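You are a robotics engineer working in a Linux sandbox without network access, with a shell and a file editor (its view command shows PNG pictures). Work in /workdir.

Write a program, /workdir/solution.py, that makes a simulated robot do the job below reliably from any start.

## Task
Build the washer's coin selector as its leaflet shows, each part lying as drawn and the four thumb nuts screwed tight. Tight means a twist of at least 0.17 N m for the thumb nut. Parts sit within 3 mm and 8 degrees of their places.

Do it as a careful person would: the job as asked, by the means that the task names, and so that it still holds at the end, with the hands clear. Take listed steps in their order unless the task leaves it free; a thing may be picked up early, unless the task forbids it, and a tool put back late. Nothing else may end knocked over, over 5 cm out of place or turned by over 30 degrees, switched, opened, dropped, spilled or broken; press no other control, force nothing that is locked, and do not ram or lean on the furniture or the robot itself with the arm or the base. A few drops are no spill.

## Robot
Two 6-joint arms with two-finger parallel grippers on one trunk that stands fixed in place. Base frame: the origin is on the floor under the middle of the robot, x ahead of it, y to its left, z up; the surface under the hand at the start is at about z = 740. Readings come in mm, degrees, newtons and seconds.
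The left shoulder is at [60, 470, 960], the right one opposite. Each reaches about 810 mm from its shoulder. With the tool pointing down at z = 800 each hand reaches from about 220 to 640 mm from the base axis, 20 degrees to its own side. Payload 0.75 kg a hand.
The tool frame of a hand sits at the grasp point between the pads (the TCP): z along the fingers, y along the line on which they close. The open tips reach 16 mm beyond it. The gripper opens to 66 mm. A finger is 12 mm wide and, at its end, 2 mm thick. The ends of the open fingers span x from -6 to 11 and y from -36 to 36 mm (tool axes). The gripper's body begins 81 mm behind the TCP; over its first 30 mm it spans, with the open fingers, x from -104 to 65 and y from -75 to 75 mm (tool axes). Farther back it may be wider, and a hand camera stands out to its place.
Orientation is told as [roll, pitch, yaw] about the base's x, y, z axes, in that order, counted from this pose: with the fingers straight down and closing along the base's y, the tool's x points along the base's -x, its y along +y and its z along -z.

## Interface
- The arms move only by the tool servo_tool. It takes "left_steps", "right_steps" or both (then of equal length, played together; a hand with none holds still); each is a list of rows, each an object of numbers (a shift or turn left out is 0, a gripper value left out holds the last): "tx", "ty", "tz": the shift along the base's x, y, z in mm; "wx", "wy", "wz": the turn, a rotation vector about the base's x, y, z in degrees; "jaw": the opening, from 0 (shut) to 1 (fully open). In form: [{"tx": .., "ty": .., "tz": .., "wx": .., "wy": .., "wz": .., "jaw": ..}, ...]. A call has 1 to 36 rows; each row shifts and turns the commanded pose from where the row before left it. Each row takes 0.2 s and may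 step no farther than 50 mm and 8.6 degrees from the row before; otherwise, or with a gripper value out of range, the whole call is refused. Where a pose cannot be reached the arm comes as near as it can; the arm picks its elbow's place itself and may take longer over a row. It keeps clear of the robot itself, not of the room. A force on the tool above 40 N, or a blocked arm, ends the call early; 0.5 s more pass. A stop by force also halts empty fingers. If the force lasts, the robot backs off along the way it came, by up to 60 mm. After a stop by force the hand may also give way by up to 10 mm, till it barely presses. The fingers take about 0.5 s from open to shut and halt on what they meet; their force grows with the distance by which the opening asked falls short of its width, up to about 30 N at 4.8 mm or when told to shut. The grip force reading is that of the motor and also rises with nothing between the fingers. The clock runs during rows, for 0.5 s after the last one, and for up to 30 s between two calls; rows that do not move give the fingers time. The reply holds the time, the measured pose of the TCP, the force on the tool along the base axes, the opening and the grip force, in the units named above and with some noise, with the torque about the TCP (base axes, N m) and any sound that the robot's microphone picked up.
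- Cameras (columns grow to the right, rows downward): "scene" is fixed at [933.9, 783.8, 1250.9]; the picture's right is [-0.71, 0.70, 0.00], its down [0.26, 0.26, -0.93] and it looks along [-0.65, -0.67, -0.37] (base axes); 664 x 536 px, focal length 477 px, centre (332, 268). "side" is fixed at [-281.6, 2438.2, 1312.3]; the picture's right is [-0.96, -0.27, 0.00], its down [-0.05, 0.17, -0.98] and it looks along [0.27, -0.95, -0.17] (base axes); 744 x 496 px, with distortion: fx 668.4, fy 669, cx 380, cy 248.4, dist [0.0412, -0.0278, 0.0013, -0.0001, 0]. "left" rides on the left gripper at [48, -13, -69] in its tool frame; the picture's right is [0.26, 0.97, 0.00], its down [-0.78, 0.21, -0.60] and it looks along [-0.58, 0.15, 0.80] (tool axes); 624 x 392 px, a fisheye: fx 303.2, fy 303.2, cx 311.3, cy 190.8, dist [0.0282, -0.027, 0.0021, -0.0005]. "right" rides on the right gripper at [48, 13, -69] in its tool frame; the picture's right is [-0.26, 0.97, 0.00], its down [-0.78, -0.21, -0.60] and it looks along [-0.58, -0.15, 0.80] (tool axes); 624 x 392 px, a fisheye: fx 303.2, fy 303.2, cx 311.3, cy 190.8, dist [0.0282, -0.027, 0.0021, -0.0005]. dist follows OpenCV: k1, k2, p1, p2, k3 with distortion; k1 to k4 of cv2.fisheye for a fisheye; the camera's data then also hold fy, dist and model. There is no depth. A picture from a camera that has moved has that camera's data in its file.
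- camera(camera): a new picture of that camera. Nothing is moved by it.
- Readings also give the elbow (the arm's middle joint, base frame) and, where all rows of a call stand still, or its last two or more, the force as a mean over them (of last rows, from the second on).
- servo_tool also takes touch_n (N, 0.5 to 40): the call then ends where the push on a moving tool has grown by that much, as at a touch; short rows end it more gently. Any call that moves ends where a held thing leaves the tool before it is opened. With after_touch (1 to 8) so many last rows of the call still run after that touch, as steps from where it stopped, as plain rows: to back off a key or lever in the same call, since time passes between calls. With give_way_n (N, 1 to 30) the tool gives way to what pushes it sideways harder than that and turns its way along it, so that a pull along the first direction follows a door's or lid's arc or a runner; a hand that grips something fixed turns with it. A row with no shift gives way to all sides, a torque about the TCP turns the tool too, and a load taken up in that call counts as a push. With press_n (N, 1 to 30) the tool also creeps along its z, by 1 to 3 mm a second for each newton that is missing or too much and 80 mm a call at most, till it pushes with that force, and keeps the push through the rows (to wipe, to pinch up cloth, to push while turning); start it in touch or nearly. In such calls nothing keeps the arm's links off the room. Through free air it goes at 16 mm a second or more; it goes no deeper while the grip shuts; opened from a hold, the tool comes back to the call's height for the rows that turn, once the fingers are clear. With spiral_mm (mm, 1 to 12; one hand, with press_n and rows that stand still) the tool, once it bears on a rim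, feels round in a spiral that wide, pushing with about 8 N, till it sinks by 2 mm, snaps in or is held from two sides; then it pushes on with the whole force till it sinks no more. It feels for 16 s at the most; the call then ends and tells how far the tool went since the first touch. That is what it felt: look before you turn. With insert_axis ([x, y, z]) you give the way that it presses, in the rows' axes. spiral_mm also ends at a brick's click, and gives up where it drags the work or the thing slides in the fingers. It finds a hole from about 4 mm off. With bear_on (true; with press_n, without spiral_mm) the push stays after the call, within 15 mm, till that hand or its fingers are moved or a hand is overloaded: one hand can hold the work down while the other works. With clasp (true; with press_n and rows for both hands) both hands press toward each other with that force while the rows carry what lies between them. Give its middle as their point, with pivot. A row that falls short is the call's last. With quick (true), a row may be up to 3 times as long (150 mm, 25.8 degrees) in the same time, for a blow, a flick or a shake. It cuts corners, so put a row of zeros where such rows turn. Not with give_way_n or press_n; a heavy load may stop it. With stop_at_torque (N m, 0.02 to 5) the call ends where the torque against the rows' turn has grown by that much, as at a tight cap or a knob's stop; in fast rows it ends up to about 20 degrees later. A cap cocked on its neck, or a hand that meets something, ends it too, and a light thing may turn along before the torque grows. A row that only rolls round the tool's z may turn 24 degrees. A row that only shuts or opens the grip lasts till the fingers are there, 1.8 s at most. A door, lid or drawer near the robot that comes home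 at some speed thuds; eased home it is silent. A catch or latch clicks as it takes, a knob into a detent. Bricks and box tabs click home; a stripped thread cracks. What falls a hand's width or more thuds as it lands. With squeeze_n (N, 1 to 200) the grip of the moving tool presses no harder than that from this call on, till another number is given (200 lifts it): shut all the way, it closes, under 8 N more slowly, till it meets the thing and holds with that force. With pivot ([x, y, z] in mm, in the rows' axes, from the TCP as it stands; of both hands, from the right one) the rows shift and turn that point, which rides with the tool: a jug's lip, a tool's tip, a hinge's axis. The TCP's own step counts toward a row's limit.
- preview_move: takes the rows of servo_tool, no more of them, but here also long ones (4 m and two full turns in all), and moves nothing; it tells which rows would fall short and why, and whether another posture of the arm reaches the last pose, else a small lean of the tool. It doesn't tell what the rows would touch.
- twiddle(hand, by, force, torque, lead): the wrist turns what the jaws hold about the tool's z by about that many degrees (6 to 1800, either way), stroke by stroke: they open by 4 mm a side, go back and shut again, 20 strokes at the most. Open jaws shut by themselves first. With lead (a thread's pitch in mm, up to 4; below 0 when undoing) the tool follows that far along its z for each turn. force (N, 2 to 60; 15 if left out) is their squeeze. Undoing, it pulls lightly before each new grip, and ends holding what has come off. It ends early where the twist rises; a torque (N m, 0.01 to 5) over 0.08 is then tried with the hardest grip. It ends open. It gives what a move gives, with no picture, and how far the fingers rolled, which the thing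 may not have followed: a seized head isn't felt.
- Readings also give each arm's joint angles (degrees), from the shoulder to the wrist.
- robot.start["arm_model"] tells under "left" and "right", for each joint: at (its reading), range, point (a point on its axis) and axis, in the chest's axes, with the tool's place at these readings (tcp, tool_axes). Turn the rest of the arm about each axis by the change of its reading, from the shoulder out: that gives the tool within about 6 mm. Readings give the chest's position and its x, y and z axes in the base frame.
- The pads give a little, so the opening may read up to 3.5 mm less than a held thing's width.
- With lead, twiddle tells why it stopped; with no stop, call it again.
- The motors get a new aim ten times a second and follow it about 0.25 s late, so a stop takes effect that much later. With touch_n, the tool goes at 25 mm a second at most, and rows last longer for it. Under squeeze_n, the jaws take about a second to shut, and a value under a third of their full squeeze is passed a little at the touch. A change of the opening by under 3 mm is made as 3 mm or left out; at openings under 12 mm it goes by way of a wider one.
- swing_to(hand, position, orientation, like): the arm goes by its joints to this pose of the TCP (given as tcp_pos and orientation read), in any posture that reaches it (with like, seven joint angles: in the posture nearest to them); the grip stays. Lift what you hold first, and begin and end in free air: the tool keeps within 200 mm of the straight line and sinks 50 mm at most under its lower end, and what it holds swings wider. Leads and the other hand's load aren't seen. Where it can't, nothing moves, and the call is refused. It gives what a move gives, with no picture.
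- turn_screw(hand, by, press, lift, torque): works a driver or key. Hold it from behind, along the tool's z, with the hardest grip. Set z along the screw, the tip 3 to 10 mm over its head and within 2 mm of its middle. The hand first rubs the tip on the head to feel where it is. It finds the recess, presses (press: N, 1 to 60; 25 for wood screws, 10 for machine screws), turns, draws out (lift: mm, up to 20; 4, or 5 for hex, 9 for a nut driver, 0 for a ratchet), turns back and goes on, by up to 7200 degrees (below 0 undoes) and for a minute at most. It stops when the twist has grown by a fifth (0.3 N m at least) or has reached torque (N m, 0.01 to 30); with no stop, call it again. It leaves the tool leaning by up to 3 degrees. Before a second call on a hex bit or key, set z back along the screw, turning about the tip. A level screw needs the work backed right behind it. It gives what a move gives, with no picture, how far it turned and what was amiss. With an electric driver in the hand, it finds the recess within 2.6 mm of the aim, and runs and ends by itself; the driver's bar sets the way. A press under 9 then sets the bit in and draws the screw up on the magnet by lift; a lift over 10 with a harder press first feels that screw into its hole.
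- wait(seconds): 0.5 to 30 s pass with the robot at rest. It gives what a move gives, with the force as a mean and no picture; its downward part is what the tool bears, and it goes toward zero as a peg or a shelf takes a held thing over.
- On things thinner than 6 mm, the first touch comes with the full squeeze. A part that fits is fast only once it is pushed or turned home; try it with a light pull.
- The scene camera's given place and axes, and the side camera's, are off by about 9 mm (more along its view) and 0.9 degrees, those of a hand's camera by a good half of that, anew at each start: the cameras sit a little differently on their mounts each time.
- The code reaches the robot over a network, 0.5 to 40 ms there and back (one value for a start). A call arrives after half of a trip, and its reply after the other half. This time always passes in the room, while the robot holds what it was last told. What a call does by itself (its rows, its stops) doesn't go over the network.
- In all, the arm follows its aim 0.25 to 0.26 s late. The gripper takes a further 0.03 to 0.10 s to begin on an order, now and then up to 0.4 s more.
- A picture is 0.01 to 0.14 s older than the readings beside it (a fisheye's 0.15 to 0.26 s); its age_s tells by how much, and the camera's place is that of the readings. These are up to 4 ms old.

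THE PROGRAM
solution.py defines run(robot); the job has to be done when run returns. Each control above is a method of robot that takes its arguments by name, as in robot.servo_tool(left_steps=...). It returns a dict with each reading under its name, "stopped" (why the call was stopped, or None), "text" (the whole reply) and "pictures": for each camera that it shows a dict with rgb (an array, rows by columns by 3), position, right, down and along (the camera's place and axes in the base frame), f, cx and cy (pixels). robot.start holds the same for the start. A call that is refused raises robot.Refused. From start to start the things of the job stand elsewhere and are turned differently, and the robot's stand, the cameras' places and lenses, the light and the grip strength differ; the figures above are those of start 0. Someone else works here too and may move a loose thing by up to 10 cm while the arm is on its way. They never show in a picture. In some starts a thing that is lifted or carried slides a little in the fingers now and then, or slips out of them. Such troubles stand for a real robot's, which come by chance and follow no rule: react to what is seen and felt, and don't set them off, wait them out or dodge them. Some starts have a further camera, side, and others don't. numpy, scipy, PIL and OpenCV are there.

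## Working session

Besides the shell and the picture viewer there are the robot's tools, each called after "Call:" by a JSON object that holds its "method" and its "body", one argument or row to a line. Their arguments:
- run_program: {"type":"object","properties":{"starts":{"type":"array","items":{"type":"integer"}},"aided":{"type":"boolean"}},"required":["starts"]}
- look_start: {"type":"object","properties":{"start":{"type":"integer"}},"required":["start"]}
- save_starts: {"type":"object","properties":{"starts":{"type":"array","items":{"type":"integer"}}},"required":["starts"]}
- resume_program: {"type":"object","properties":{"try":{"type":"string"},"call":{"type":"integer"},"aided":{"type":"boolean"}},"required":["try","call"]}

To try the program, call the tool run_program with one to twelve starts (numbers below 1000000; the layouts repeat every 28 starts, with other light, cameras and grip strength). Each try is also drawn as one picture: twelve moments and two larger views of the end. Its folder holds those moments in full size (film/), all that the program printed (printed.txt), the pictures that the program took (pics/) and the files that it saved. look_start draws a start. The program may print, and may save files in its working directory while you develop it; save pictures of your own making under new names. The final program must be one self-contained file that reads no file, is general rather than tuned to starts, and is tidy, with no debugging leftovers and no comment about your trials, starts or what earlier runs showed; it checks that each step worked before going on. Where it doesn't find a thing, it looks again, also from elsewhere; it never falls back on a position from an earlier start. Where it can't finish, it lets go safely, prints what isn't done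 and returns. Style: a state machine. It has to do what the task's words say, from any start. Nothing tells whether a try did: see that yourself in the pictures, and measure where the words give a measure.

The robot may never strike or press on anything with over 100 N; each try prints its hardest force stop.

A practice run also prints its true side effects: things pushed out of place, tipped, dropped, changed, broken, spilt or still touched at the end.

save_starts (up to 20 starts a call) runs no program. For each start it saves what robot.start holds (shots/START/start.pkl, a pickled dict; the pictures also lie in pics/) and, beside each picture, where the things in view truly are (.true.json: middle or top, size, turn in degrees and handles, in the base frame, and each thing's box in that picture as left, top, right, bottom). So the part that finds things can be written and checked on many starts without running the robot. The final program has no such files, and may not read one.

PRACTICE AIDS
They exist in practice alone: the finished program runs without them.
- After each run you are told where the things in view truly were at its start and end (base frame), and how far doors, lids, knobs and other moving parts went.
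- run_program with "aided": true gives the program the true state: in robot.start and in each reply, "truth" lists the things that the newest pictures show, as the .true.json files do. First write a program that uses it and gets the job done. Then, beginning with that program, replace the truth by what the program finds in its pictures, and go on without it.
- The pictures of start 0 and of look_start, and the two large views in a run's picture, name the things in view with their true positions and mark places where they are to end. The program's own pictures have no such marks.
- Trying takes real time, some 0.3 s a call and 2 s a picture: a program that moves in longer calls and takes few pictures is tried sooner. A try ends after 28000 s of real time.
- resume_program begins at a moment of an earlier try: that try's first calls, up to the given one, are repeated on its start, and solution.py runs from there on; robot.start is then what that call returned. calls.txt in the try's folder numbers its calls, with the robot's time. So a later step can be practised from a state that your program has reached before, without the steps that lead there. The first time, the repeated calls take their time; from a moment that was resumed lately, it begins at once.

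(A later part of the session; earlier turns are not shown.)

```bash
cd /workdir && cat src/e_calibration.py src/f_world.py
```

```text
# ------------------------------------------------------------------------------------------------ calibration

def find_mount(arm, pictures):
    """Finds where the camera sits against the open fingers, from the mean of pictures with various backgrounds."""
    opening = pictures[0].opening
    mean = Picture({**pictures[0].data, "rgb": np.mean([p.rgb for p in pictures], axis=0, dtype=np.float32)},
                   arm.given_mount)
    shape = finger_edges(opening)
    points, pixels, normals, _ = mean.trace(shape, np.eye(4))
    cores = mean.project(np.array([3, opening / 2 + 3, -5])
                         * np.c_[np.ones(len(points)), np.sign(points[:, 1]), np.ones(len(points))])
    outward = 4 * normals * np.sign(((pixels - cores) * normals).sum(1, keepdims=True))
    steps = np.arange(-19.5, 20, 1.5)
    offsets = np.stack(np.meshgrid(steps[3:-3], steps[3:-3], steps), -1).reshape(-1, 3)
    tried = mean.project(points[None, ::2] + offsets[:, None])
    outer, inner = (np.log(mean.colours(tried + k * outward[::2]).max(-1) + 25) for k in (1, -1))
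    best = offsets[np.clip(outer - inner, -0.7, 0.7).mean(1).argmax()]
    fit = fit_pose(shape, [mean], pose(t=best), stiffness(0.35, 6), (8, 6, 4, 3, 2), np.eye(4))
    note("mount", arm.side, step_between(np.eye(4), fit.T), fit.score)  #D
    if fit.score > 0.7:
        arm.mount = inverse(fit.T) @ arm.given_mount
    return fit.score > 0.7


# The logarithms of red, green and blue over green with which a camera without a cast shows the fingers, and the share
# of its cast on these dark things that it has on light ones.
FINGER_COLOUR, CAST_SHARE = np.array([0.22, 0.0, -0.245]), 0.62


def find_cast(arm, pictures):
    """Finds the camera's colour cast from the fingers, which stay dark in pictures with various backgrounds."""
    images = np.array([picture.smooth for picture in pictures])
    lit = pictures[0].inside(np.indices(pictures[0].size).T)
    brightest = images.max((0, 3))
    colour = images.mean(0)[lit & (brightest <= np.percentile(brightest[lit], 20))].mean(0) + 0.1
    arm.gains = np.exp(CAST_SHARE * (FINGER_COLOUR - np.log(colour / colour[1])))


def level_grid(frame, us, vs):
    """Points of a frame's level plane, with rows along its first axis and columns along its second."""
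    return carry(frame, np.stack(np.meshgrid(us, vs, [0], indexing="ij"), -1)[:, :, 0])


def top_view(picture, points):
    """The colours at a grid of points, and where the picture shows them."""
    pixels = picture.project(points)
    seen = picture.shows(points.reshape(-1, 3), pixels.reshape(-1, 2))
    return picture.balanced(picture.colours(pixels)), seen.reshape(points.shape[:2])


def greenness(rgb):
    return (rgb[..., 1] - rgb[..., 0]) / (rgb[..., 1] + rgb[..., 0] + 20)


def guess_plate(picture):
    """The pose of the grey, plate-sized patch in the green mat, with a score from 0 to 1."""
    steps = np.arange(-80, 81) * 4.0
    points = level_grid(pose(t=picture.onto(picture.centre + [0, -70], PLATE_TOP)), steps, steps)
    rgb, seen = top_view(picture, points)
    best = (0.0, np.eye(4))
    grid = level_grid(np.eye(4), steps[45:-45], steps[45:-45])
    for least_green, turn in product((-0.01, 0.02, 0.06), range(-110, -69, 5)):
        green = np.clip((greenness(rgb) - least_green) / 0.06, 0, 1) * seen
        grey = np.clip(3.5 - 10 * np.ptp(rgb, axis=2) / (rgb.max(2) + 20), 0, 1) * (1 - green) * seen
        outside = (np.abs(grid @ spin(turn * EZ))[..., :2] - [97, 67]).max(-1)
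        inner, outer = (((outside > low) & (outside < low + 18)).astype(np.float32) for low in (-20, 2))
        shares = [cv2.filter2D(layer.astype(np.float32), -1, ring / ring.sum(), borderType=cv2.BORDER_CONSTANT)
                  for layer, ring in ((grey - green, inner), (green, outer))]
        score = np.minimum(*shares) + 0.5 * (shares[0] + shares[1])
        if score.max() / 2 > best[0]:
            best = (score.max() / 2, pose(spin(turn * EZ), points[np.unravel_index(score.argmax(), score.shape)]))
    return best


def search_plate(picture, guess, spread, tries):
    """Fits the plate from a rough guess, then from poses scattered round the best so far by `spread` mm."""
    random = np.random.default_rng(0)
    best = Fit(guess)
    for attempt in range(tries):
        scatter = random.normal(size=6) * spread * [0.3, 0.3, 0.3, 0.5, 0.5, 0.8] * (attempt > 0)
        start = picture.best_shift(PLATE, nudged(best.T if attempt % 2 else guess, scatter), int(2 * spread))[1]
        fit = fit_pose(PLATE, [picture], start, stiffness(3, 10), (12, 8, 6, 4, 3, 2))
        best = fit if fit.score > best.score else best
        if best.score > 0.5 and attempt >= 2:
            break
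    return best


def rediscover_plate(picture, guess):
    """Fits the plate where the picture suggests it and where it was guessed to be, and takes the better fit."""
    return max((search_plate(picture, T, 8, 12) for T in (guess_plate(picture)[1], guess)), key=lambda fit: fit.score)


class Calibration:
    """Learns the plate's pose, and how the true joints and fingers of both arms differ from their readings, from
    sightings of the plate. Its height is known, so what it seems to lie too high is taken off the shoulders."""

    PLATE_SPREAD = [0.05, 0.05, 20, 100, 100, 1.0]
    ARM_SPREAD = [2.0] * 6 + [0.3] * 3 + [1.2] * 3
    NOISE = np.diag([0.08] * 3 + [0.25] * 3) ** 2

    def __init__(self, arms):
        self.arms, self.sightings, self.plate = arms, [], None
        self.counts = {arm.side: 0 for arm in arms}
        self.state, self.prior_state = np.zeros((2, 6 + 12 * len(arms)))
        self.information = self.prior = np.diag(np.array(self.PLATE_SPREAD + self.ARM_SPREAD * len(arms)) ** -2)

    def loosen(self):
        """Allows for the plate having been pushed since it was last seen."""
        covariance = np.linalg.inv(self.information)
        covariance[2:5, 2:5] += np.diag([5.0, 20.0, 20.0]) ** 2
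        self.sightings, self.prior_state, self.prior = [], self.state.copy(), np.linalg.inv(covariance)

    def add(self, picture, fit):
        if self.plate is None:
            self.plate = self.first_plate = pose(spin(heading(fit.T[:, 0]) * EZ), [*fit.T[:2, 3], PLATE_TOP])
        self.sightings.append((picture.arm, picture.joints, inverse(picture.tool) @ fit.T,
                               np.linalg.inv(fit.covariance + self.NOISE)))
        self.counts[picture.arm.side] += 1
        for _ in range(3):
            self.improve()

    def improve(self):
        information, gradient = self.prior, self.prior @ (self.state - self.prior_state)
        for arm, joints, plate_in_tool, weight in self.sightings:
            flange, slopes = forward(arm.true_shoulder, joints + arm.offsets)
            seen = flange @ arm.flange @ plate_in_tool
            error = step_between(self.plate, seen)
            J, first = np.zeros((6, len(self.state))), 6 + 12 * self.arms.index(arm)
            J[:, :6] = -np.eye(6)
            at_flange = np.c_[slopes, np.kron(np.eye(2), flange[:3, :3])]
            J[:, first:first + 12] = lever(seen[:3, 3] - flange[:3, 3]) @ at_flange
            if self.counts[arm.side] > 4 and len(self.sightings) > 1:
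                weight = weight / (1 + error @ weight @ error / 30)
            information = information + J.T @ weight @ J
            gradient = gradient + J.T @ weight @ error
        self.state, self.information = self.state - np.linalg.solve(information, gradient), information
        self.plate = nudged(self.first_plate, np.r_[self.state[:5], 0])
        for arm, values in zip(self.arms, self.state[6:].reshape(-1, 12)):
            arm.offsets, arm.flange = values[:6], nudged(np.eye(4), values[6:])
            arm.true_shoulder = arm.shoulder - self.state[5] * EZ


# ------------------------------------------------------------------------------------------------ what is where

class Thing:
    """A part at the pose T. `seat` is its pose on the plate once it has been fitted there. A nut stands `height` over
    its seat until it is screwed down."""

    def __init__(self, kind, T, score=0.0, seat=None):
        self.kind, self.T, self.score, self.seat = kind, T, score, seat
        self.height, self.is_tight = kind.short_of_seat, False
        self.failed_holds, self.times_laid = [], 0


class Load:
    """A part in the fingers, at the pose T in the tool's frame. `anchor` is that pose as the grip left it."""

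    def __init__(self, thing, grip, T):
        self.thing, self.grip, self.T, self.anchor = thing, grip, T, T

    @property
    def corners(self):
        return carry(self.T, self.thing.kind.shape.corners if self.thing.kind is not COVER else body_cloud(COVER)[::3])


@lru_cache(maxsize=None)
def cloud_of(shape_or_solid):
    """Points all over a shape, for finding how near the gripper comes to it."""
    solids = getattr(shape_or_solid, "solids", [shape_or_solid])
    rims = [solid.edges[:, :3] for solid in solids]
    return np.vstack(rims + [(rim[::2] + solid.middle) / 2 + (rim[::2] - solid.middle) * EZ / 2
                             for rim, solid in zip(rims, solids)])


def sheet_cloud(width, depth, z):
    us, vs = np.linspace(-width / 2, width / 2, 25), np.linspace(-depth / 2, depth / 2, 18)
    return np.stack(np.meshgrid(us, vs, [z]), -1).reshape(-1, 3)


PLATE_CLOUD = np.vstack([cloud_of(solid) for solid in PLATE_SOLIDS])
COVER_SHEET = sheet_cloud(194, 134, -7.0)


def body_cloud(kind):
    return np.r_[cloud_of(kind.shape), COVER_SHEET] if kind is COVER else cloud_of(kind.shape)


@lru_cache(maxsize=None)
def mass_centre(kind):
    volumes = [ConvexHull(solid.corners).volume for solid in kind.shape.solids]
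    return np.average([solid.corners.mean(0) for solid in kind.shape.solids], axis=0, weights=volumes)


def mass_height(kind, ups):
    """How high the centre of mass lies over a level floor when these directions of the part point up."""
    return (ups @ (mass_centre(kind) - kind.shape.corners).T).max(-1)


# A part is not expected to lie with its centre of mass higher than this.
LOW_REST = 13.0


def same_rest(kind, a, b):
    if kind.is_round:
        return any(abs((twin[:3, :3] @ a)[2] - b[2]) < 0.3 for twin in kind.twins)
    return any(angle(twin[:3, :3] @ a, b) < 20 for twin in kind.twins)


@lru_cache(maxsize=None)
def rests_of(kind):
    """The directions in the part that point up when it rests on a level floor, beginning with upright."""
    rests = [EZ]
    if kind in (COVER, ANVIL):
        return rests + [EY] * (kind is ANVIL)
    around = np.array([spin(EZ * turn) @ [0.1, 0, 1] for turn in range(0, 360, 30)])
    faces = -Solid(kind.shape.corners).planes[:, :3]
    for up in unit(faces[np.argsort(mass_height(kind, faces))]):
        stable = (mass_height(kind, unit(around @ aligning(EZ, up).T)) > mass_height(kind, up)).all()
        if stable and not any(same_rest(kind, up, rest) for rest in rests):
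            rests.append(up)
    return rests


def attitudes(kind, up, step):
    """The different turns, about `step` degrees apart, of a part that rests with this direction up."""
    if kind.is_round and abs(up[2]) > 0.9:
        return [aligning(up, EZ)]
    twofold = any(angle(twin[:3, :3] @ up, up) < 1 or kind.is_round for twin in kind.twins[1:])
    span = 180 if twofold else 360
    return [spin(EZ * turn) @ aligning(up, EZ) for turn in np.linspace(0, span, round(span / step), endpoint=False)]


def resting_height(kind, R, floor):
    return floor + (kind.half_height if kind is COVER else -(kind.shape.corners @ R[2]).min())


def nearest_twin(kind, T, like):
    """Among the poses in which the part looks as it does at T, the one that is turned most like `like`."""
    twins = [T @ twin for twin in kind.twins]
    if kind.is_round:
        twins = [pose(aligning(like[:3, 2], twin[:3, 2]) @ like[:3, :3], T[:3, 3]) for twin in twins]
    return min(twins, key=lambda twin: np.linalg.norm(step_between(like, twin)[:3]))


def pinched(kind, grip, T):
    """The part's pose in the tool's frame after the pads have squared and centred it, from the pose T before."""
    across, middle = T[:3, :3] @ grip.across, carry(T, grip.middle)
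    by_flank = kind.is_round and abs(grip.across[2]) < 0.5
    R = aligning(T[:3, 2], T[:3, 2] * [1, 0, 1]) if by_flank else aligning(across, EY * np.sign(across[1]))
    return pose(R @ T[:3, :3], R @ (T[:3, 3] - middle) + middle * [1, 0, 1])


def settled(kind, T, floor):
    """The pose into which a part falls that is let go at T just over a level floor."""
    if kind.is_round:
        ups = [EZ, -EZ, unit(T[2, :3] * [1, 1, 0])]
    else:
        ups = [twin[:3, :3] @ up for up in rests_of(kind) for twin in kind.twins]
    R = aligning(T[:3, :3] @ max(ups, key=lambda up: up @ T[2, :3]), EZ) @ T[:3, :3]
    return pose(R, [*T[:2, 3], resting_height(kind, R, floor)])


def levelled(kind, T):
    """T, with its tilt set right if the part lies nearly as it would on a level floor."""
    rest = settled(kind, T, 0.0)
    return pose(rest[:3, :3], T[:3, 3]) if np.linalg.norm(step_between(T, rest)[:3]) < 4.5 else T


class World:
    def __init__(self, calibration):
        self.calibration, self.things = calibration, []
        self.mat, self.leaflet = None, None

    @property
    def plate(self):
        return self.calibration.plate

    def pose_of(self, thing):
        return thing.T if thing.seat is None else self.plate @ thing.seat

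    def missing(self, kind):
        return len(kind.seats) - sum(thing.kind is kind for thing in self.things)

    def open_seats(self, kind):
        return [seat for seat in kind.seats if not any(thing.seat is seat for thing in self.things)]

    def loose(self, kind):
        return [thing for thing in self.things if thing.kind is kind and thing.seat is None]

    def slack_nuts(self):
        return [thing for thing in self.things if thing.kind is NUT and thing.seat is not None and not thing.is_tight]

    def uncovered(self):
        """The parts that are not under the cover."""
        is_open = bool(self.open_seats(COVER))
        return [thing for thing in self.things if is_open or thing.seat is None or thing.kind in (COVER, NUT)]

    def when_due(self, thing):
        """The world as it will be when this part's turn has come."""
        later, kinds = copy.copy(self), KINDS[:KINDS.index(thing.kind) + 1]
        later.things = [other for other in self.things if other is thing or other.kind not in kinds]
        later.things += [Thing(kind, None, seat=seat) for kind in kinds for seat in kind.seats]
        return later

    def explains(self, place, within=10.0):
        """Whether a known part lies at this place. A missing cover may lie on top of the fitted ones."""
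        clouds = (carry(self.pose_of(thing),
                        body_cloud(thing.kind) if thing.seat is None else cloud_of(thing.kind.shape))
                  for thing in self.uncovered() if thing.seat is None or not self.missing(COVER))
        return any(np.linalg.norm(cloud[:, :2] - place[:2], axis=1).min() < within for cloud in clouds)

    def mat_depth(self, points):
        """How far inside the mat's border the points lie."""
        return (MAT_HALF - np.abs(carry(inverse(self.mat), points)[..., :2])).min(-1)

    def plate_depth(self, points):
        return (np.array([97, 67]) - np.abs(carry(inverse(self.plate), points)[..., :2])).min(-1)

    def outward(self, point):
        """The level direction in which the mat's nearest border is crossed."""
        uv = carry(inverse(self.mat), point)[:2]
        axis = np.argmin(MAT_HALF - np.abs(uv))
        return self.mat[:3, axis] * np.sign(uv[axis])

    def likeliest_twin(self, kind, T):
        """Among the poses that look like T, one with the top up, or outward as after toppling off the mat."""
        return max((T @ twin for twin in kind.twins), key=lambda twin: twin[:3, 2] @ (EZ + self.outward(T[:3, 3]) / 2))

    def floor(self, points, margin=0.0):
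        top = PLATE_TOP + COVER_TOP * (not self.open_seats(COVER))
        return np.where(self.plate_depth(points) > -margin, top, np.where(self.mat_depth(points) > -margin, MAT, TABLE))

    def walls(self):
        """The tall things before and behind the mat, as (shape, pose)."""
        return [(BEAM, np.eye(4)), (BASKET, self.mat)] + ([] if self.leaflet is None else [(LEAFLET, self.leaflet)])

    def wall_gap(self, points):
        return min(shape.distance(carry(inverse(T), points)).min() for shape, T in self.walls())

    def cloud(self, without=None):
        """Points on everything low."""
        parts = [carry(self.plate, PLATE_CLOUD), carry(self.mat, cloud_of(BATTENS))]
        parts += [carry(self.pose_of(thing), body_cloud(thing.kind)) for thing in self.things if thing is not without]
        return np.vstack(parts)

    def fitted_blockers(self, plate, without=None):
        """The fitted parts on a plate at this pose, as Picture takes things that may hide others."""
        return [(thing.kind.shape, plate @ thing.seat, 0.6) for thing in self.things
                if thing.seat is not None and thing is not without]

    def blockers(self, without=None):
        return [] if self.mat is None else [(MAT_SLAB, self.mat, 0.0)] + self.fitted_blockers(self.plate, without)
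```

```bash
cd /workdir && cat src/g_plans.py
```

```text
# ------------------------------------------------------------------------------------------------ choosing a hold

PAD = np.array([3.3, 0.0, 13.0])
HOVER = 40.0
NO_WAY, LAST_RESORT = 1e3, 120.0
HOLDS_AT_ONCE = 100
# What it costs to stand a toppled part on its head, where that looks the same as on its foot.
UPENDING = 30.0


def lean_of(tools):
    return np.degrees(np.arccos(np.clip(-tools[..., 2, 2], -1, 1)))


def strain(arm, tools, rises=(0.0, 55.0)):
    """For a stack of tool poses: a cost that grows as the arm nears its limits there or straight above."""
    cost = 0.0
    for rise in rises:
        raised = tools.copy()
        raised[..., 2, 3] += rise
        _, dip, bend, roll, pitch, twist = np.moveaxis(arm.joints_for(raised), -1, 0)
        cost = cost + np.clip((32 - bend) / 4.5, 0, 3) ** 2
        for margin, comfortable in ((-9.2 - dip, 7), (dip + 135, 10), (bend - 18, 18), (150 - bend, 10),
                                    (pitch - 15, 14), (120 - pitch, 8), (110 - np.abs(roll), 40),
                                    (168 - np.abs(twist), 15)):
            cost = cost + np.where(margin < 0, NO_WAY, 1.5 * np.clip(1 - margin / comfortable, 0, 1) ** 2)
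    return cost


def viewpoint(arm, target, distance, turn=0.0, least_lean=-15):
    """The most upright pose that the arm takes with ease in which the target lies `distance` beyond its TCP."""
    facing = spin(EZ * heading(target - arm.shoulder))
    turns = [facing @ spin(-EY * lean) @ spin(EZ * turn) @ TOOL_DOWN for lean in range(least_lean, 66, 5)]
    tools = np.array([pose(R, target - R @ [-12, 0, distance]) for R in turns])
    return tools[np.argmin(strain(arm, tools, [0.0]) + 0.1 * np.arange(len(tools)))]


def way_up(tool):
    """The steepest way along which open fingers leave a part without sweeping sideways."""
    return unit(EZ - tool[:3, 1] * tool[2, 1])


def room(world, tool, opening, cloud):
    """How near the fingers come to the cloud, the floor or the walls, or half of how near the gripper's body comes."""
    hand = fingers(round(opening))
    local = carry(inverse(tool), cloud)
    corners, body = carry(tool, hand.corners), carry(tool, GRIPPER_SKIN)
    gaps = [(corners[:, 2] - world.floor(corners, 3)).min() + 1, (body[:, 2] - world.floor(body, 6)).min() / 2,
            world.wall_gap(corners), world.wall_gap(body) / 2]
    if len(local):
        gaps += [hand.distance(local).min(), GRIPPER_BODY.distance(local).min() / 2]
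    return float(min(gaps))


def crowding(gap):
    return NO_WAY if gap < 0.5 else 6 * max(0.0, 1 - gap / 4) ** 2


class Hold:
    """A grip with the tool's pose in the part's frame."""

    def __init__(self, grip, tool, cost=0.0):
        self.grip, self.tool, self.cost = grip, tool, cost

    def fits(self, kind):
        """Whether both pads bear on the grip, without the fingers meeting the rest of the part first."""
        local = carry(inverse(self.tool), body_cloud(kind))
        x, y, z = local.T
        on_pad = (z < 14.5) & (np.abs(x - PAD[0]) < 9 - z / 4)
        return (all((on_pad & (side * y > self.grip.width / 2 - 1.2)).any() for side in (1, -1))
                and fingers(round(self.grip.width + 2)).distance(local).min() > 0.4)


def holds_of(kind, T, fineness=1):
    """The ways to hold a part that lies at T: each level grip, from both sides, with several leans and depths."""
    holds, up = [], T[2, :3]
    for grip in kind.grips:
        if abs(grip.across @ up) > (0.4 if grip.on_corner else 0.6):
            continue
        down = unit(grip.across * (grip.across @ up) - up)
        lifts = [(0.0, 0.0), (2.0, 0.4), (4.0, 1.5)] + [(5.5, 4.0)] * (fineness > 1)
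        overshoots = [(8.0, 0.0), (3.0, 12.0)] if grip.on_corner else [(3.0, 0.0)]
        for across, lean in product((grip.across, -grip.across), np.linspace(-50, 50, 20 * fineness + 1)):
            z = spin(across * lean) @ down
            R, ahead = np.c_[np.cross(across, z), across, z], z - down * (z @ down)
            for (lift, lift_cost), (overshoot, risk) in product(lifts, overshoots):
                tool = pose(R, grip.middle + overshoot * ahead - lift * down - R @ PAD)
                holds.append(Hold(grip, tool, grip.cost + lift_cost + risk))
    return holds


def spins_of(kind, T, fineness=1):
    """T, and for a round part the poses that look the same."""
    return [T @ pose(spin(EZ * turn)) for turn in np.arange(0, 360, 15 / fineness)] if kind.is_round else [T]


def squared(kind, T):
    """T, with a round part that lies on its side turned until its x axis is level."""
    if kind.is_round and abs(T[2, 2]) < 0.75:
        x = unit(np.cross(T[:3, 2], EZ))
        return pose(np.c_[x, np.cross(T[:3, 2], x), T[:3, 2]], T[:3, 3])
    return T


def swung(poses, vectors, pivots):
    """A stack of poses, each turned by its rotation vector about its pivot."""
    R = Rotation.from_rotvec(vectors.reshape(-1, 3), degrees=True).as_matrix().reshape(vectors.shape + (3,))
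    result = poses.copy()
    result[..., :3, :3] = R @ poses[..., :3, :3]
    result[..., :3, 3] = np.einsum("...ij,...j->...i", R, poses[..., :3, 3] - pivots) + pivots
    return result


class Stance:
    """One end of a move: the tool's pose, and the opening with which the fingers come or go."""

    def __init__(self, tool, opening, cost):
        self.tool, self.opening, self.cost = tool, opening, cost


class Site:
    """One end of a move: for each hold, the tool poses that serve there and what they cost."""

    def __init__(self, world, arm, cloud, holds, tools, costs, gaps, is_seat=False):
        self.world, self.cloud, self.holds, self.gaps, self.is_seat = world, cloud, holds, gaps, is_seat
        self.tools = tools.reshape(len(holds), -1, 4, 4)
        self.costs = np.broadcast_to(costs, tools.shape[:-2]).reshape(len(holds), -1).astype(float)
        self.costs[self.tools[..., 2, 2] > -0.5] = NO_WAY
        useful = self.costs < NO_WAY
        self.costs[useful] += strain(arm, self.tools[useful]) + (lean_of(self.tools[useful]) / 22) ** 2
        self.least = self.costs.min(1)

    def best(self, index, ceiling, tries=12):
        """The cheapest stance for a hold once the room round the gripper is counted, if it costs under ceiling."""
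        found, tools, width = None, self.tools[index], self.holds[index].grip.width
        corners = np.r_[GRIPPER_BODY.corners, fingers(round(width + min(self.gaps))).corners]
        lowest = (tools[:, 2, :3] @ corners.T).min(1) + tools[:, 2, 3]
        costs = self.costs[index] + NO_WAY * (lowest < self.world.floor(tools[:, :3, 3], -15) - 0.5)
        for variant in np.argsort(costs)[:tries]:
            cost, tool = costs[variant], tools[variant]
            for extra, gap in enumerate(self.gaps):
                if cost + 0.7 * extra >= ceiling:
                    break
                opening = min(width + gap, FULL_OPENING)
                near = self.cloud[np.abs(self.cloud[:, :2] - tool[:2, 3]).max(1) < (190 if lean_of(tool) > 25 else 70)]
                free = room(self.world, tool, opening, near)
                if self.is_seat:
                    free = min(free, room(self.world, shifted(tool, 1.5 * EZ), width, near))
                total = cost + 0.7 * extra + crowding(free)
                if total < ceiling:
                    found, ceiling = Stance(tool, opening, total), total
        return found


def tools_for(holds, poses):
    return np.array(poses)[None] @ np.array([hold.tool for hold in holds])[:, None]


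def pick_site(world, arm, thing, holds, T, fineness=1):
    """The tool may come askew, tipped or turned about the upright, since the pads square the part as they shut."""
    is_upright = abs(T[2, 2]) >= 0.75
    tools = tools_for(holds, spins_of(thing.kind, T, fineness) if is_upright else [T])
    if thing.kind.is_round and is_upright:
        errors = [(0, 0)] + [(-5, 0), (5, 0)] * (fineness > 1)
    else:
        errors = list(product(range(-12, 13, 4), np.linspace(-40, 40, 10 * fineness + 1)))
    pads, axes = tools[..., :3, 3] + tools[..., :3, :3] @ PAD, unit(np.cross(tools[..., :3, 1], EZ))
    tools = np.stack([swung(swung(tools, axes * tip, pads), 0 * axes + EZ * skew, pads) for tip, skew in errors], 2)
    costs = np.abs(errors) @ [0.4, 1.2 if thing.kind is PARTING_WEDGE else 0.35]
    return Site(world, arm, world.cloud(), holds, tools, costs, (18, 13, 9, 28))


def seat_site(world, arm, thing, holds, seat):
    kind = thing.kind
    poses = [T for twin in kind.twins for T in spins_of(kind, world.plate @ seat @ twin)]
    return Site(world, arm, world.cloud(without=thing), holds, tools_for(holds, poses), 0.0, (8, 5), True)


def floor_site(world, arm, thing, holds, poses, costs):
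    """The part may be let go aslant, if that leaves the tool more upright and the part falls into its rest."""
    kind, poses = thing.kind, np.array(poses)
    tools = tools_for(holds, poses)
    axes = unit(np.cross(tools[..., :3, 2], -EZ))
    all_tools, all_costs = [], []
    for slant in [0] if kind is COVER else [0, 12, 24, 31, 38]:
        ups = [np.einsum("pji,hpj->hpi", poses[:, :3, :3], EZ * np.cos(a) - np.cross(axes, EZ) * np.sin(a))
               for a in np.radians([slant, slant + 7, slant + 9])]
        heights = [mass_height(kind, up) for up in ups]
        slanted = swung(tools, axes * slant, carry_each(poses, mass_centre(kind)))
        slanted[..., 2, 3] += heights[0] - mass_height(kind, poses[:, 2, :3])
        all_tools.append(slanted)
        all_costs.append(costs + 0.7 * (slant / 12) ** 2
                         + NO_WAY * (slant > 0) * ((heights[2] < heights[1]) | (lean_of(tools) < slant)))
    return Site(world, arm, world.cloud(without=thing), holds, np.stack(all_tools, 2), np.stack(all_costs, 2), (8, 5))


def carry_each(poses, point):
    return poses[..., :3, :3] @ point + poses[..., :3, 3]


class Move:
    def __init__(self, arm, hold, pick, place, to_seat):
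        self.arm, self.hold, self.pick, self.place, self.to_seat = arm, hold, pick, place, to_seat
        self.cost = hold.cost + pick.cost + place.cost


def cheapest_move(world, arms, thing, place_site, to_seat, ceiling, fineness=1):
    """The cheapest way to take the thing from where it lies to place_site(arm, holds), or None."""
    T = squared(thing.kind, thing.T)
    all_holds, best = holds_of(thing.kind, T, fineness), None
    for hold in all_holds:
        hold.cost += sum(2 + 3 * (angle(failed.tool[:3, 2], hold.tool[:3, 2]) < 12)
                         for failed in thing.failed_holds if failed.grip is hold.grip)
    all_holds.sort(key=lambda hold: hold.cost + (lean_of(T @ hold.tool) / 22) ** 2)
    for first, arm in product(range(0, len(all_holds), HOLDS_AT_ONCE), arms):
        holds = [hold for hold in all_holds[first:first + HOLDS_AT_ONCE] if hold.cost < ceiling]
        source = holds and pick_site(world, arm, thing, holds, T, fineness)
        own = holds and source.least + [hold.cost for hold in holds]
        usable = [index for index, cost in enumerate(own) if cost < ceiling]
        if not usable:
            continue
        target = place_site(arm, [holds[index] for index in usable])
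        for k in np.argsort(own[usable] + target.least):
            index, hold = usable[k], holds[usable[k]]
            if own[index] + target.least[k] >= ceiling:
                break
            pick = hold.fits(thing.kind) and source.best(index, ceiling - hold.cost - target.least[k], 12 * fineness)
            place = pick and target.best(k, ceiling - hold.cost - pick.cost)
            if place:
                best = Move(arm, hold, pick, place, to_seat)
                ceiling = best.cost
    return best


def free_spots(world, arms, thing):
    """Clear places on the mat for setting a part down: two that both arms reach, and two that suit each arm."""
    kind = thing.kind
    points = level_grid(world.mat, np.arange(-420, 421, 10), np.arange(-145, 141, 10)).reshape(-1, 3)
    cloud = world.cloud(without=thing)[:, :2]
    if kind is COVER:
        clear = cKDTree(cloud / [67, 97]).query(points[:, :2] / [67, 97], p=np.inf)[0] * 67 - 60
    else:
        clear = np.minimum(cKDTree(cloud).query(points[:, :2])[0], world.mat_depth(points) + 8) - kind.shape.reach
    cramped = np.where(clear < 12, NO_WAY, 6 * np.clip(1 - clear / 60, 0, 1) ** 2)
    reaches = np.array([np.linalg.norm((points - arm.shoulder)[:, :2], axis=1) for arm in arms])
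    spots = []
    for cost in [np.clip(reaches.max(0) - 560, 0, None) / 25, *(np.abs(reaches - 380) / 60)]:
        cost = cost + cramped
        for _ in range(2):
            if cost.min() < NO_WAY:
                spots.append(points[cost.argmin()])
                cost = cost + NO_WAY * (np.linalg.norm(points - spots[-1], axis=1) < 70)
    return spots


def onward_costs(world, arms, thing, poses, seat):
    """For upright poses of the part on the mat: what it costs to take it from each to its seat."""
    holds, costs = holds_of(thing.kind, poses[0]), np.full(len(poses), 25.0)
    for arm in arms:
        target = seat_site(world, arm, thing, holds, seat)
        least = target.least + [hold.cost for hold in holds]
        for index in np.argsort(least)[:40]:
            place = least[index] < 25 and holds[index].fits(thing.kind) and target.best(index, 25)
            if place:
                tools = tools_for([holds[index]], [T for upright in poses for T in spins_of(thing.kind, upright)])[0]
                picks = (strain(arm, tools) + (lean_of(tools) / 22) ** 2).reshape(len(poses), -1).min(1)
                costs = np.minimum(costs, picks + place.cost + holds[index].cost)
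    return costs


def resting_places(world, arms, thing, seat):
    """Poses in which the part may be set down on its way to the seat, and what the rest of the way costs from each."""
    kind, spots = thing.kind, free_spots(world, arms, thing)
    turns = (0, 180) if kind is COVER else range(0, 360, 30)

    def laid(up):
        return [pose(R, [*spot[:2], resting_height(kind, R, MAT)]) for spot in spots
                for R in (spin(EZ * (turn + heading(world.mat[:, 0]))) @ aligning(up, EZ) for turn in turns)]

    if not spots:
        return [], []
    upright = laid(EZ)
    onward = onward_costs(world, arms, thing, upright, seat)
    flips = [twin for twin in kind.twins if twin[2, 2] < 0][:1]
    poses = upright + [T @ flip for flip in flips for T in upright]
    costs = list(onward) + list(onward + UPENDING * (abs(thing.T[2, 2]) < 0.75)) * len(flips)
    if max((twin[:3, :3] @ thing.T[2, :3])[2] for twin in kind.twins) < 0.75:
        lies = squared(kind, thing.T)[2, :3]
        ups = [lies] if kind.is_round and abs(lies[2]) < 0.75 else \
            [EY, -EY] if kind.is_round else [twin[:3, :3] @ up for up in rests_of(kind)[1:] for twin in kind.twins]
        for up in ups:
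            if abs(up[2]) < 0.5 and mass_height(kind, up) < LOW_REST:
                poses += laid(up)
                costs += [onward.min() + 14 + 12 * thing.times_laid] * len(upright)
    return poses, np.array(costs)


def plan_relay(world, arms, thing, relay_cost=0.0, ceiling=LAST_RESORT, seat=None):
    """The move that takes the thing to a place on the mat from which it gets to a seat most easily, or None. If it is
    the last resort and hard to find, more holds are tried."""
    poses, costs = resting_places(world, arms, thing, world.open_seats(thing.kind)[0] if seat is None else seat)

    def search(fineness, ceiling):
        return cheapest_move(world, arms, thing,
                             lambda arm, holds: floor_site(world, arm, thing, holds, poses, costs + relay_cost),
                             False, ceiling, fineness)

    move = search(1, ceiling) if poses else None
    if poses and ceiling == LAST_RESORT and (not move or move.hold.cost + move.pick.cost > 15):
        return search(3, move.cost if move else ceiling) or move
    return move


def plan_move(world, arms, thing, seat, relay_cost=5.0):
    """The next move of the thing: to its seat, or onto the mat where it then lies better. None if there is no way."""
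    direct = None
    if abs(thing.T[2, 2]) > 0.993 and (thing.T[2, 2] > 0 or any(twin[2, 2] < 0 for twin in thing.kind.twins)):
        direct = cheapest_move(world, arms, thing, lambda arm, holds: seat_site(world, arm, thing, holds, seat),
                               True, 40)
    if direct and direct.cost < relay_cost + 2:
        return direct
    return plan_relay(world, arms, thing, relay_cost, direct.cost if direct else LAST_RESORT, seat) or direct


def gets_hemmed_in(world, arms, thing):
    """Whether a part beside the plate will be much harder to pick up when its turn has come than it is now."""
    def cost(world):
        T = squared(thing.kind, thing.T)
        move = cheapest_move(world, arms, thing, lambda arm, holds: pick_site(world, arm, thing, holds, T),
                             False, LAST_RESORT)
        return move.cost if move else NO_WAY

    return world.plate_depth(thing.T[:3, 3]) > -130 and cost(world.when_due(thing)) > min(cost(world) + 8, LAST_RESORT)


class Stroke:
    """A way to turn a nut: the arm, its tool's first pose in the plate's frame, and how far it turns from there."""

    OPENING = 42.0

    def __init__(self, arm, tool, span):
        self.arm, self.tool, self.span = arm, tool, span


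def plan_stroke(world, arms, nut, most_strain, least_room):
    """The longest stroke round a nut on its stud, or None. Far from the shoulder, the tool leans all along it."""
    middle, cloud = carry(world.pose_of(nut), NUT.grips[0].middle), world.cloud(without=nut)
    strokes = []
    for arm in arms:
        for lean in (0, 12, 18, 24, 30, 35):
            turns = [spin(EZ * (heading(middle - arm.shoulder) + turn)) @ spin(-EY * lean) @ TOOL_DOWN
                     for turn in range(144, -145, -8)]
            tools = np.array([pose(R, middle - R @ PAD) for R in turns])
            easy = strain(arm, tools, (0.0, 35.0)) < most_strain
            easy[easy] = [room(world, tool, Stroke.OPENING, cloud) > least_room for tool in tools[easy]]
            runs = [np.r_[easy[first:], False].argmin() for first in range(len(tools))]
            if max(runs) > 3:
                strokes.append(Stroke(arm, inverse(world.plate) @ tools[np.argmax(runs)], 8 * (max(runs) - 1)))
    return max(strokes, key=lambda stroke: stroke.span - lean_of(stroke.tool), default=None)


def pairings(world, arms, kind):
    """Pairs of a loose part and an open seat, beginning with those that share out the parts best."""
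    things, seats = world.loose(kind), world.open_seats(kind)

    def stretch(arm, T):
        return max(0.0, np.linalg.norm((T[:3, 3] - arm.shoulder)[:2]) - 500) ** 2

    costs = np.array([[min(stretch(arm, thing.T) + stretch(arm, world.plate @ seat) for arm in arms) for seat in seats]
                      for thing in things]).reshape(len(things), len(seats))
    best = list(zip(*linear_sum_assignment(costs)))
    return [(things[i], seats[j])
            for i, j in sorted(np.ndindex(costs.shape), key=lambda pair: (pair not in best, costs[pair]))]
```

```bash
cd /workdir && cat src/h_finding.py
```

```text
# ------------------------------------------------------------------------------------------------ finding things

def green_picture(picture):
    """The picture with nothing in it but the borders of green areas."""
    green = np.clip(greenness(picture.balanced(picture.smooth)) / 0.08, -1, 1)[..., None] * np.full(3, 60.0) + 128
    return Picture({**picture.data, "rgb": np.uint8(green)}, picture.camera, picture.blockers)


def find_mat(plate, pictures):
    """The mat's pose, from pictures that show all of it. It is looked for round the plate."""
    views, prior = [green_picture(picture) for picture in pictures], stiffness([0.02, 0.02, 2], [15, 15, 0.1])
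    guesses = (plate @ pose(t=(0, v, MAT - PLATE_TOP)) for v in (-70, -35, 0))
    best = max((fit_pose(MAT_GREEN, views, guess, prior, (24, 16, 10, 6, 4)) for guess in guesses),
               key=lambda fit: fit.score)
    note("mat", best.score, (inverse(plate) @ best.T)[:3, 3], heading((inverse(plate) @ best.T)[:, 0]))  #D
    return best.T if best.score > 0.2 else None


def find_leaflet(mat, pictures):
    """The pose of the leaflet on its easel behind the mat, or None."""
    guesses = [mat @ pose(spin(turn * EZ) @ spin(LEAFLET_SLOPE * EX), (u, 235, -7))
               for u in range(-200, 201, 40) for turn in (-5, 0, 5)]
    prior = stiffness([0.1, 0.1, 4], [20, 20, 0.5])
    best = max((fit_pose(LEAFLET, pictures, guess, prior, (28, 16, 8, 4, 2)) for guess in guesses),
               key=lambda fit: fit.score)
    note("leaflet", best.score, (inverse(mat) @ best.T)[:3, 3], heading((inverse(mat) @ best.T)[:, 0]))  #D
    return best.T if best.score > 0.25 else None


CELL = 1.5
BENCH_US, BENCH_VS = np.arange(-560, 560, CELL), np.arange(-203, 275, CELL)


def colour_gap(rgb, ground):
    """How much colours differ from a ground colour, in hue and in brightness; 1 is a clear difference."""
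    ratio = np.log((rgb + 25) / (ground + 25.0))
    light = ratio.mean(-1, keepdims=True)
    return np.linalg.norm(ratio - light, axis=-1) / 0.12, np.abs(light[..., 0]) / 0.35


def oddness(rgb, on_green):
    """From 0 to 1: how much each colour of a top view differs from its surroundings, unless it runs on in a line."""
    image = np.uint8(np.clip(rgb, 0, 255))
    grounds = [cv2.medianBlur(image, 35)]
    for axis in (0, 1):
        index = np.clip(np.arange(0, image.shape[axis], 3) + np.arange(-56, 57, 7)[:, None], 0, image.shape[axis] - 1)
        grounds.append(cv2.resize(np.median(np.take(image, index, axis), axis), image.shape[1::-1]))
    odd = np.min([np.hypot(*colour_gap(rgb, ground)) for ground in grounds], axis=0)
    if on_green.sum() > 2000:
        unlike_mat = 1.3 * colour_gap(rgb, np.median(rgb[on_green], axis=0))[0]
        not_green = np.minimum(unlike_mat, 1 - greenness(rgb) / 0.04)
        odd = np.where(on_green, np.maximum(np.minimum(odd, unlike_mat), not_green), odd)
    return odd ** 4 / (1 + odd ** 4)


def odd_map(world, pictures, with_plate):
    """The bench's grid of points, and how odd they look in the pictures that show them best."""
    points = level_grid(shifted(world.mat, 3 * EZ), BENCH_US, BENCH_VS)
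    on_plate = world.plate_depth(points) > 0
    points[on_plate, 2] = world.floor(points[on_plate]) + (7 if with_plate else 0)
    green = (world.mat_depth(points) > 10) & ~on_plate
    total, weights = np.zeros(green.shape), np.full(green.shape, 1e-9)
    fixed = [(shape, T, 3.0) for shape, T in world.walls()]
    fixed += [(BATTENS, world.mat, 3.0), (PLATE_BLOCK, world.plate, 4.0)]
    for picture in pictures:
        foot = carry(inverse(world.mat), picture.eye)
        window = np.ix_(np.abs(BENCH_US - foot[0]) < 240, np.abs(BENCH_VS - foot[1]) < 280)
        rgb, seen = top_view(picture.placed(picture.camera, picture.blockers + fixed), points[window])
        weight = seen * (200 / np.linalg.norm(points[window] - picture.eye, axis=2)) ** 8
        total[window] += oddness(rgb, seen & green[window]) * weight
        weights[window] += weight
    return points, total / weights * (weights > 0.003)


def odd_places(points, odd):
    """The middles of the odd patches, the oddest first."""
    solid = cv2.morphologyEx(cv2.GaussianBlur(odd, (0, 0), 1.5), cv2.MORPH_OPEN, np.ones((4, 4)))
    places = []
    while solid.max() > 0.22 and len(places) < 60:
        peak = np.unravel_index(solid.argmax(), solid.shape)
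        labels = cv2.connectedComponents(np.uint8(solid > 0.5 * solid[peak]))[1]
        patch = (labels == labels[peak]) & (np.linalg.norm(points - points[peak], axis=2) < 70)
        places.append(points[patch].mean(0))
        solid[cv2.dilate(np.uint8(patch), np.ones((7, 7))) > 0] = 0
    return places


def along_ray(picture, T, z):
    """T, slid along the camera's line of sight to the height z."""
    way = T[:3, 3] - picture.eye
    return pose(T[:3, :3], picture.eye + way * (z - picture.eye[2]) / way[2])


def supports(world, kind, place, upright):
    """The floors that a part at this place may rest on, each with a tilt that an edge under it may give it."""
    level = np.eye(3)
    if kind is COVER:
        floors = (PLATE_TOP + 16, PLATE_TOP + STUD_TOP - 2) if world.plate_depth(place) > 0 else (MAT + 14, MAT)
        return [(floor, level) for floor in floors]
    depth, hinge_line = world.mat_depth(place), np.cross(EZ, world.outward(place))
    found = [(MAT, level)] * int(depth > -9) + [(TABLE, level)] * int(depth < 3)
    if upright and -kind.shape.reach - 3 < depth < 8:
        found += [(TABLE, spin(hinge_line * tilt)) for tilt in (16, 30)]
    depth = world.plate_depth(place)
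    if depth > -kind.shape.reach:
        top = float(world.floor(place, kind.shape.reach))
        tilts = [spin(spin(EZ * turn) @ EX * 22) for turn in range(0, 360, 60)]
        found = found * int(depth < 3) + [(top, level)] + [(top if depth > 0 else MAT, tilt) for tilt in tilts]
    return found


def candidates(world, kind, picture, place, span_mm, rests):
    """Poses of a part of this kind near the place that match the picture, the best first, as (score, pose)."""
    span = int(span_mm * picture.focal[0] / np.linalg.norm(place - picture.eye))
    found = []
    for up in rests:
        for floor, tilt in supports(world, kind, place, up[2] > 0.99):
            for R in attitudes(kind, up, min(15, 190 / kind.shape.reach)):
                z = resting_height(kind, tilt @ R, floor)
                score, T = picture.best_shift(kind.shape, along_ray(picture, pose(tilt @ R, place), z), span)
                found.append((score, along_ray(picture, T, z)))
    return sorted(found, key=lambda entry: -entry[0])


def lying_prior(world, kind, T):
    """How far a part's pose may be from one that is guessed from its support."""
    at_edge = abs(world.mat_depth(T[:3, 3]) + kind.shape.reach / 2) < kind.shape.reach / 2 + 8
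    if at_edge or world.plate_depth(T[:3, 3]) > -kind.shape.reach and kind is not COVER:
        return stiffness([5, 5, 8], [10, 10, 2])
    return stiffness([0.6, 0.6, 8], [10, 10, 1.2])


def refit(world, kind, picture, T, span_mm):
    """Fits the part to a picture, from a pose that may be off sideways by span_mm."""
    span = int(span_mm * picture.focal[0] / np.linalg.norm(T[:3, 3] - picture.eye))
    T = along_ray(picture, picture.best_shift(kind.shape, T, span)[1], T[2, 3])
    fits = [fit_pose(kind.shape, [picture], T @ like, lying_prior(world, kind, T), (4, 3, 2))
            for like in kind.lookalikes]
    return max(fits, key=lambda fit: fit.score)


def best_views(pictures, place, count):
    """The pictures that show the place and its surroundings from nearest."""
    around = np.r_[place[:2], max(place[2], MAT + 3)] + 14 * np.array([0 * EX, EX, -EX, EY, -EY])
    clear = [picture for picture in pictures if picture.shows(around).all()]
    return sorted(clear, key=lambda picture: np.linalg.norm(picture.eye - place))[:count]


def tinted(tint, colours):
    """The share of the colours that have the tint. Those that glare may have paled count less."""
    hue, saturation, value = cv2.cvtColor(np.float32(colours).reshape(1, -1, 3) / 255, cv2.COLOR_RGB2HSV)[0].T
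    hue, saturation_fits, value_fits = ((x >= low) & (x <= high + 0.01)
                                        for x, (low, high) in zip(((hue + 90) % 360 - 90, saturation, value), tint))
    hue |= saturation < 0.13
    paled = (value > 0.6) & (saturation < 0.5) & (hue & (value < 0.85) if tint in (DARK, WHITE, STEEL)
                                                  else hue | (value > 0.97))
    return float(np.maximum(hue & saturation_fits & value_fits, 0.45 * paled).mean())


def likeness(kind, picture, fit):
    """From 0 to 1: how much what the picture shows at the fitted pose looks like such a part."""
    inner = carry(fit.T, np.vstack([(cloud_of(solid)[::3] - solid.middle) * 0.7 + solid.middle
                                    for solid in kind.shape.solids]))
    inner = inner[picture.shows(inner) & (inner[:, 2] > fit.T[2, 3] + 3 if kind.shape.is_polished else True)]
    if len(inner) < 5:
        return 0.0
    share = tinted(kind.tint, picture.colours_at(inner))
    if kind is SWITCH:
        button = carry(fit.T, (cloud_of(kind.shape.solids[1]) - [-8, 8, 0]) * 0.6 + [-8, 8.5, 0])
        share = min(share, 0.45) + min(tinted(RED, picture.colours_at(button)), 0.3) / 2
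    shows_faint_collar = kind is NUT and fit.T[2, 2] < -0.5
    return (fit.score + fit.weakest) / 2 * min(1.0, 0.4 + share) * (1.13 if shows_faint_collar else 1.0)


def recognise(world, kind, views, place, span_mm=14):
    """The likeliest part of this kind near the place."""
    def best_among(rests):
        best = Thing(kind, pose(t=place))
        for _, T in candidates(world, kind, views[0], place, span_mm, rests)[:4]:
            fit = refit(world, kind, views[0], T, 1)
            score = likeness(kind, views[0], fit)
            best = Thing(kind, fit.T, score) if score > best.score else best
        others = [likeness(kind, view, refit(world, kind, view, best.T, 8)) for view in views[1:]]
        best.score = np.mean(sorted([best.score, *others])[-2:])
        return best

    upright = best_among([EZ])
    tipped = [up for up in rests_of(kind)[1:] if mass_height(kind, up) < LOW_REST]
    if not tipped or upright.score > 0.62 and world.mat_depth(place) > 10:
        return upright
    other = best_among(tipped)
    other.score -= 0.06
    return max(upright, other, key=lambda thing: thing.score)


def find_again(world, thing, picture):
    """The part near its known pose. That pose is preferred to other ways of lying which look much the same."""
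    def near(T, handicap=0.0):
        fit = refit(world, thing.kind, picture, T, 12)
        return Thing(thing.kind, fit.T, likeness(thing.kind, picture, fit) - handicap)

    same = max([near(thing.T)] + [near(thing.T @ over, 0.03) for over in thing.kind.turnovers],
               key=lambda found: found.score)
    if same.score > 0.62:
        return same
    other = recognise(world, thing.kind, [picture], thing.T[:3, 3])
    return other if other.score > same.score + 0.07 else same


def find_at_seat(world, thing, pictures):
    """A fitted part, from pictures that are told in the plate's frame: in its seat, hanging over it, cocked on its
    pocket's rim or on some of the studs, or upside down."""
    kind, seat = thing.kind, thing.seat
    others = world.fitted_blockers(np.eye(4), without=thing) + [(POCKETS, np.eye(4), 2.0)]
    views = [picture.placed(picture.camera, picture.blockers + others) for picture in pictures]
    rises = {0.0, kind.short_of_seat or 4.0, kind.catch}
    starts = [(shifted(seat, rise * EZ), 0.04 * (rise <= kind.short_of_seat)) for rise in rises]
    prior = stiffness(3, 2.5)
    if kind.catch == POCKET_TOP:
        cocked = (turned(seat, spin(EZ * turn) @ EX * 14, seat[:3, 3] - 3 * EZ) for turn in range(0, 360, 45))
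        starts, prior = starts + [(shifted(T, 2 * EZ), 0.0) for T in cocked], stiffness(1, 0.6)
    if kind is COVER:
        hanging = shifted(seat, (kind.catch - 2) * EZ)
        starts += [(along_ray(view, view.best_shift(kind.shape, hanging, 40)[1], hanging[2, 3]), 0.0) for view in views]
        for u, v in STUDS + [(83, 0), (-83, 0), (0, 53), (0, -53)]:
            tilt = np.degrees((kind.catch - 2) / 2 / np.hypot(u, v))
            starts.append((turned(seat, tilt * unit(np.cross(EZ, [u, v, 0])), seat[:3, 3] + [u, v, -11]), 0.0))
    starts += [(T @ over, 0.0) for T, _ in starts for over in kind.turnovers]
    finds = []
    for start, bonus in starts:
        fit = fit_pose(kind.shape, views, start, prior, (5, 3, 2))
        share = np.median([likeness(kind, view, Fit(fit.T, 1.0, 1.0)) for view in views])
        finds.append(Thing(kind, fit.T, fit.score * share + bonus))
    return max(finds, key=lambda found: found.score)


def is_home(thing, found):
    step = step_between(thing.seat, found.T)
    return (found.score > 0.3 and np.linalg.norm(step[:3]) < 7 and np.linalg.norm(step[3:5]) < 2.8
            and -4 < step[5] < 2.3 + (0 if thing.is_tight else thing.kind.short_of_seat))


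def overlap(world, a, b, gap=0.0):
    """Whether two parts come nearer to each other than the gap."""
    A, B = world.pose_of(a), world.pose_of(b)
    return np.linalg.norm(A[:3, 3] - B[:3, 3]) < a.kind.shape.reach + b.kind.shape.reach + gap and \
        a.kind.shape.distance(carry(inverse(A) @ B, cloud_of(b.kind.shape))).min() < gap


# The anvil's plain outline is matched by many things, and the clear cover's faint one is never matched well.
ALLOWANCES = {ANVIL: -0.08, COVER: 0.08}


def take_stock(world, pictures, near=None, with_plate=False):
    """Adds the missing parts that the pictures show to the world. Returns the finds that are too doubtful for that."""
    def accept(things, least):
        for thing in sorted(things, key=lambda thing: -thing.score):
            if (thing.score > least and world.missing(thing.kind) and not world.explains(thing.T[:3, 3], 5)
                    and not any(overlap(world, thing, other, -1.0) for other in world.things)):
                world.things.append(thing)
                thing.T = world.likeliest_twin(thing.kind, thing.T)
                note("  found", thing.kind.name, thing.score, thing.T[:3, 3], "tilt", angle(thing.T[:3, 2], EZ))  #D

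    places = [place for place in odd_places(*odd_map(world, pictures, with_plate)) if world.wall_gap(place) > 4]
    if near is not None:
        places = [place for place in places if 8 < np.linalg.norm(place - near) < 40] + [near]
    finds, disc = [], level_grid(np.eye(4), *[np.arange(-10, 11, 2.0)] * 2)
    for place in places:
        views = best_views(pictures, place, 3)
        if views and not world.explains(place):
            kinds = [kind for kind in KINDS if world.missing(kind)
                     and max(tinted(kind.tint, view.colours_at(place + disc)) for view in views) > 0.12]
            things = [recognise(world, kind, views, place) for kind in kinds]
            things = [thing for thing in things if world.wall_gap(thing.T[:3, 3]) > 4]
            for thing in things:
                thing.score += ALLOWANCES.get(thing.kind, 0.0)
            accept(things, 0.72)
            finds += things
    note("  finds", *[f"{t.kind.name} {t.score:.2f} {t.T[:2, 3].round()};" for t in sorted(finds, key=lambda t: -t.score) if t not in world.things][:8])  #D
    accept(finds, 0.6 if near is None else 0.45)
    return [thing for thing in finds if thing.score > 0.25 and thing not in world.things]
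```

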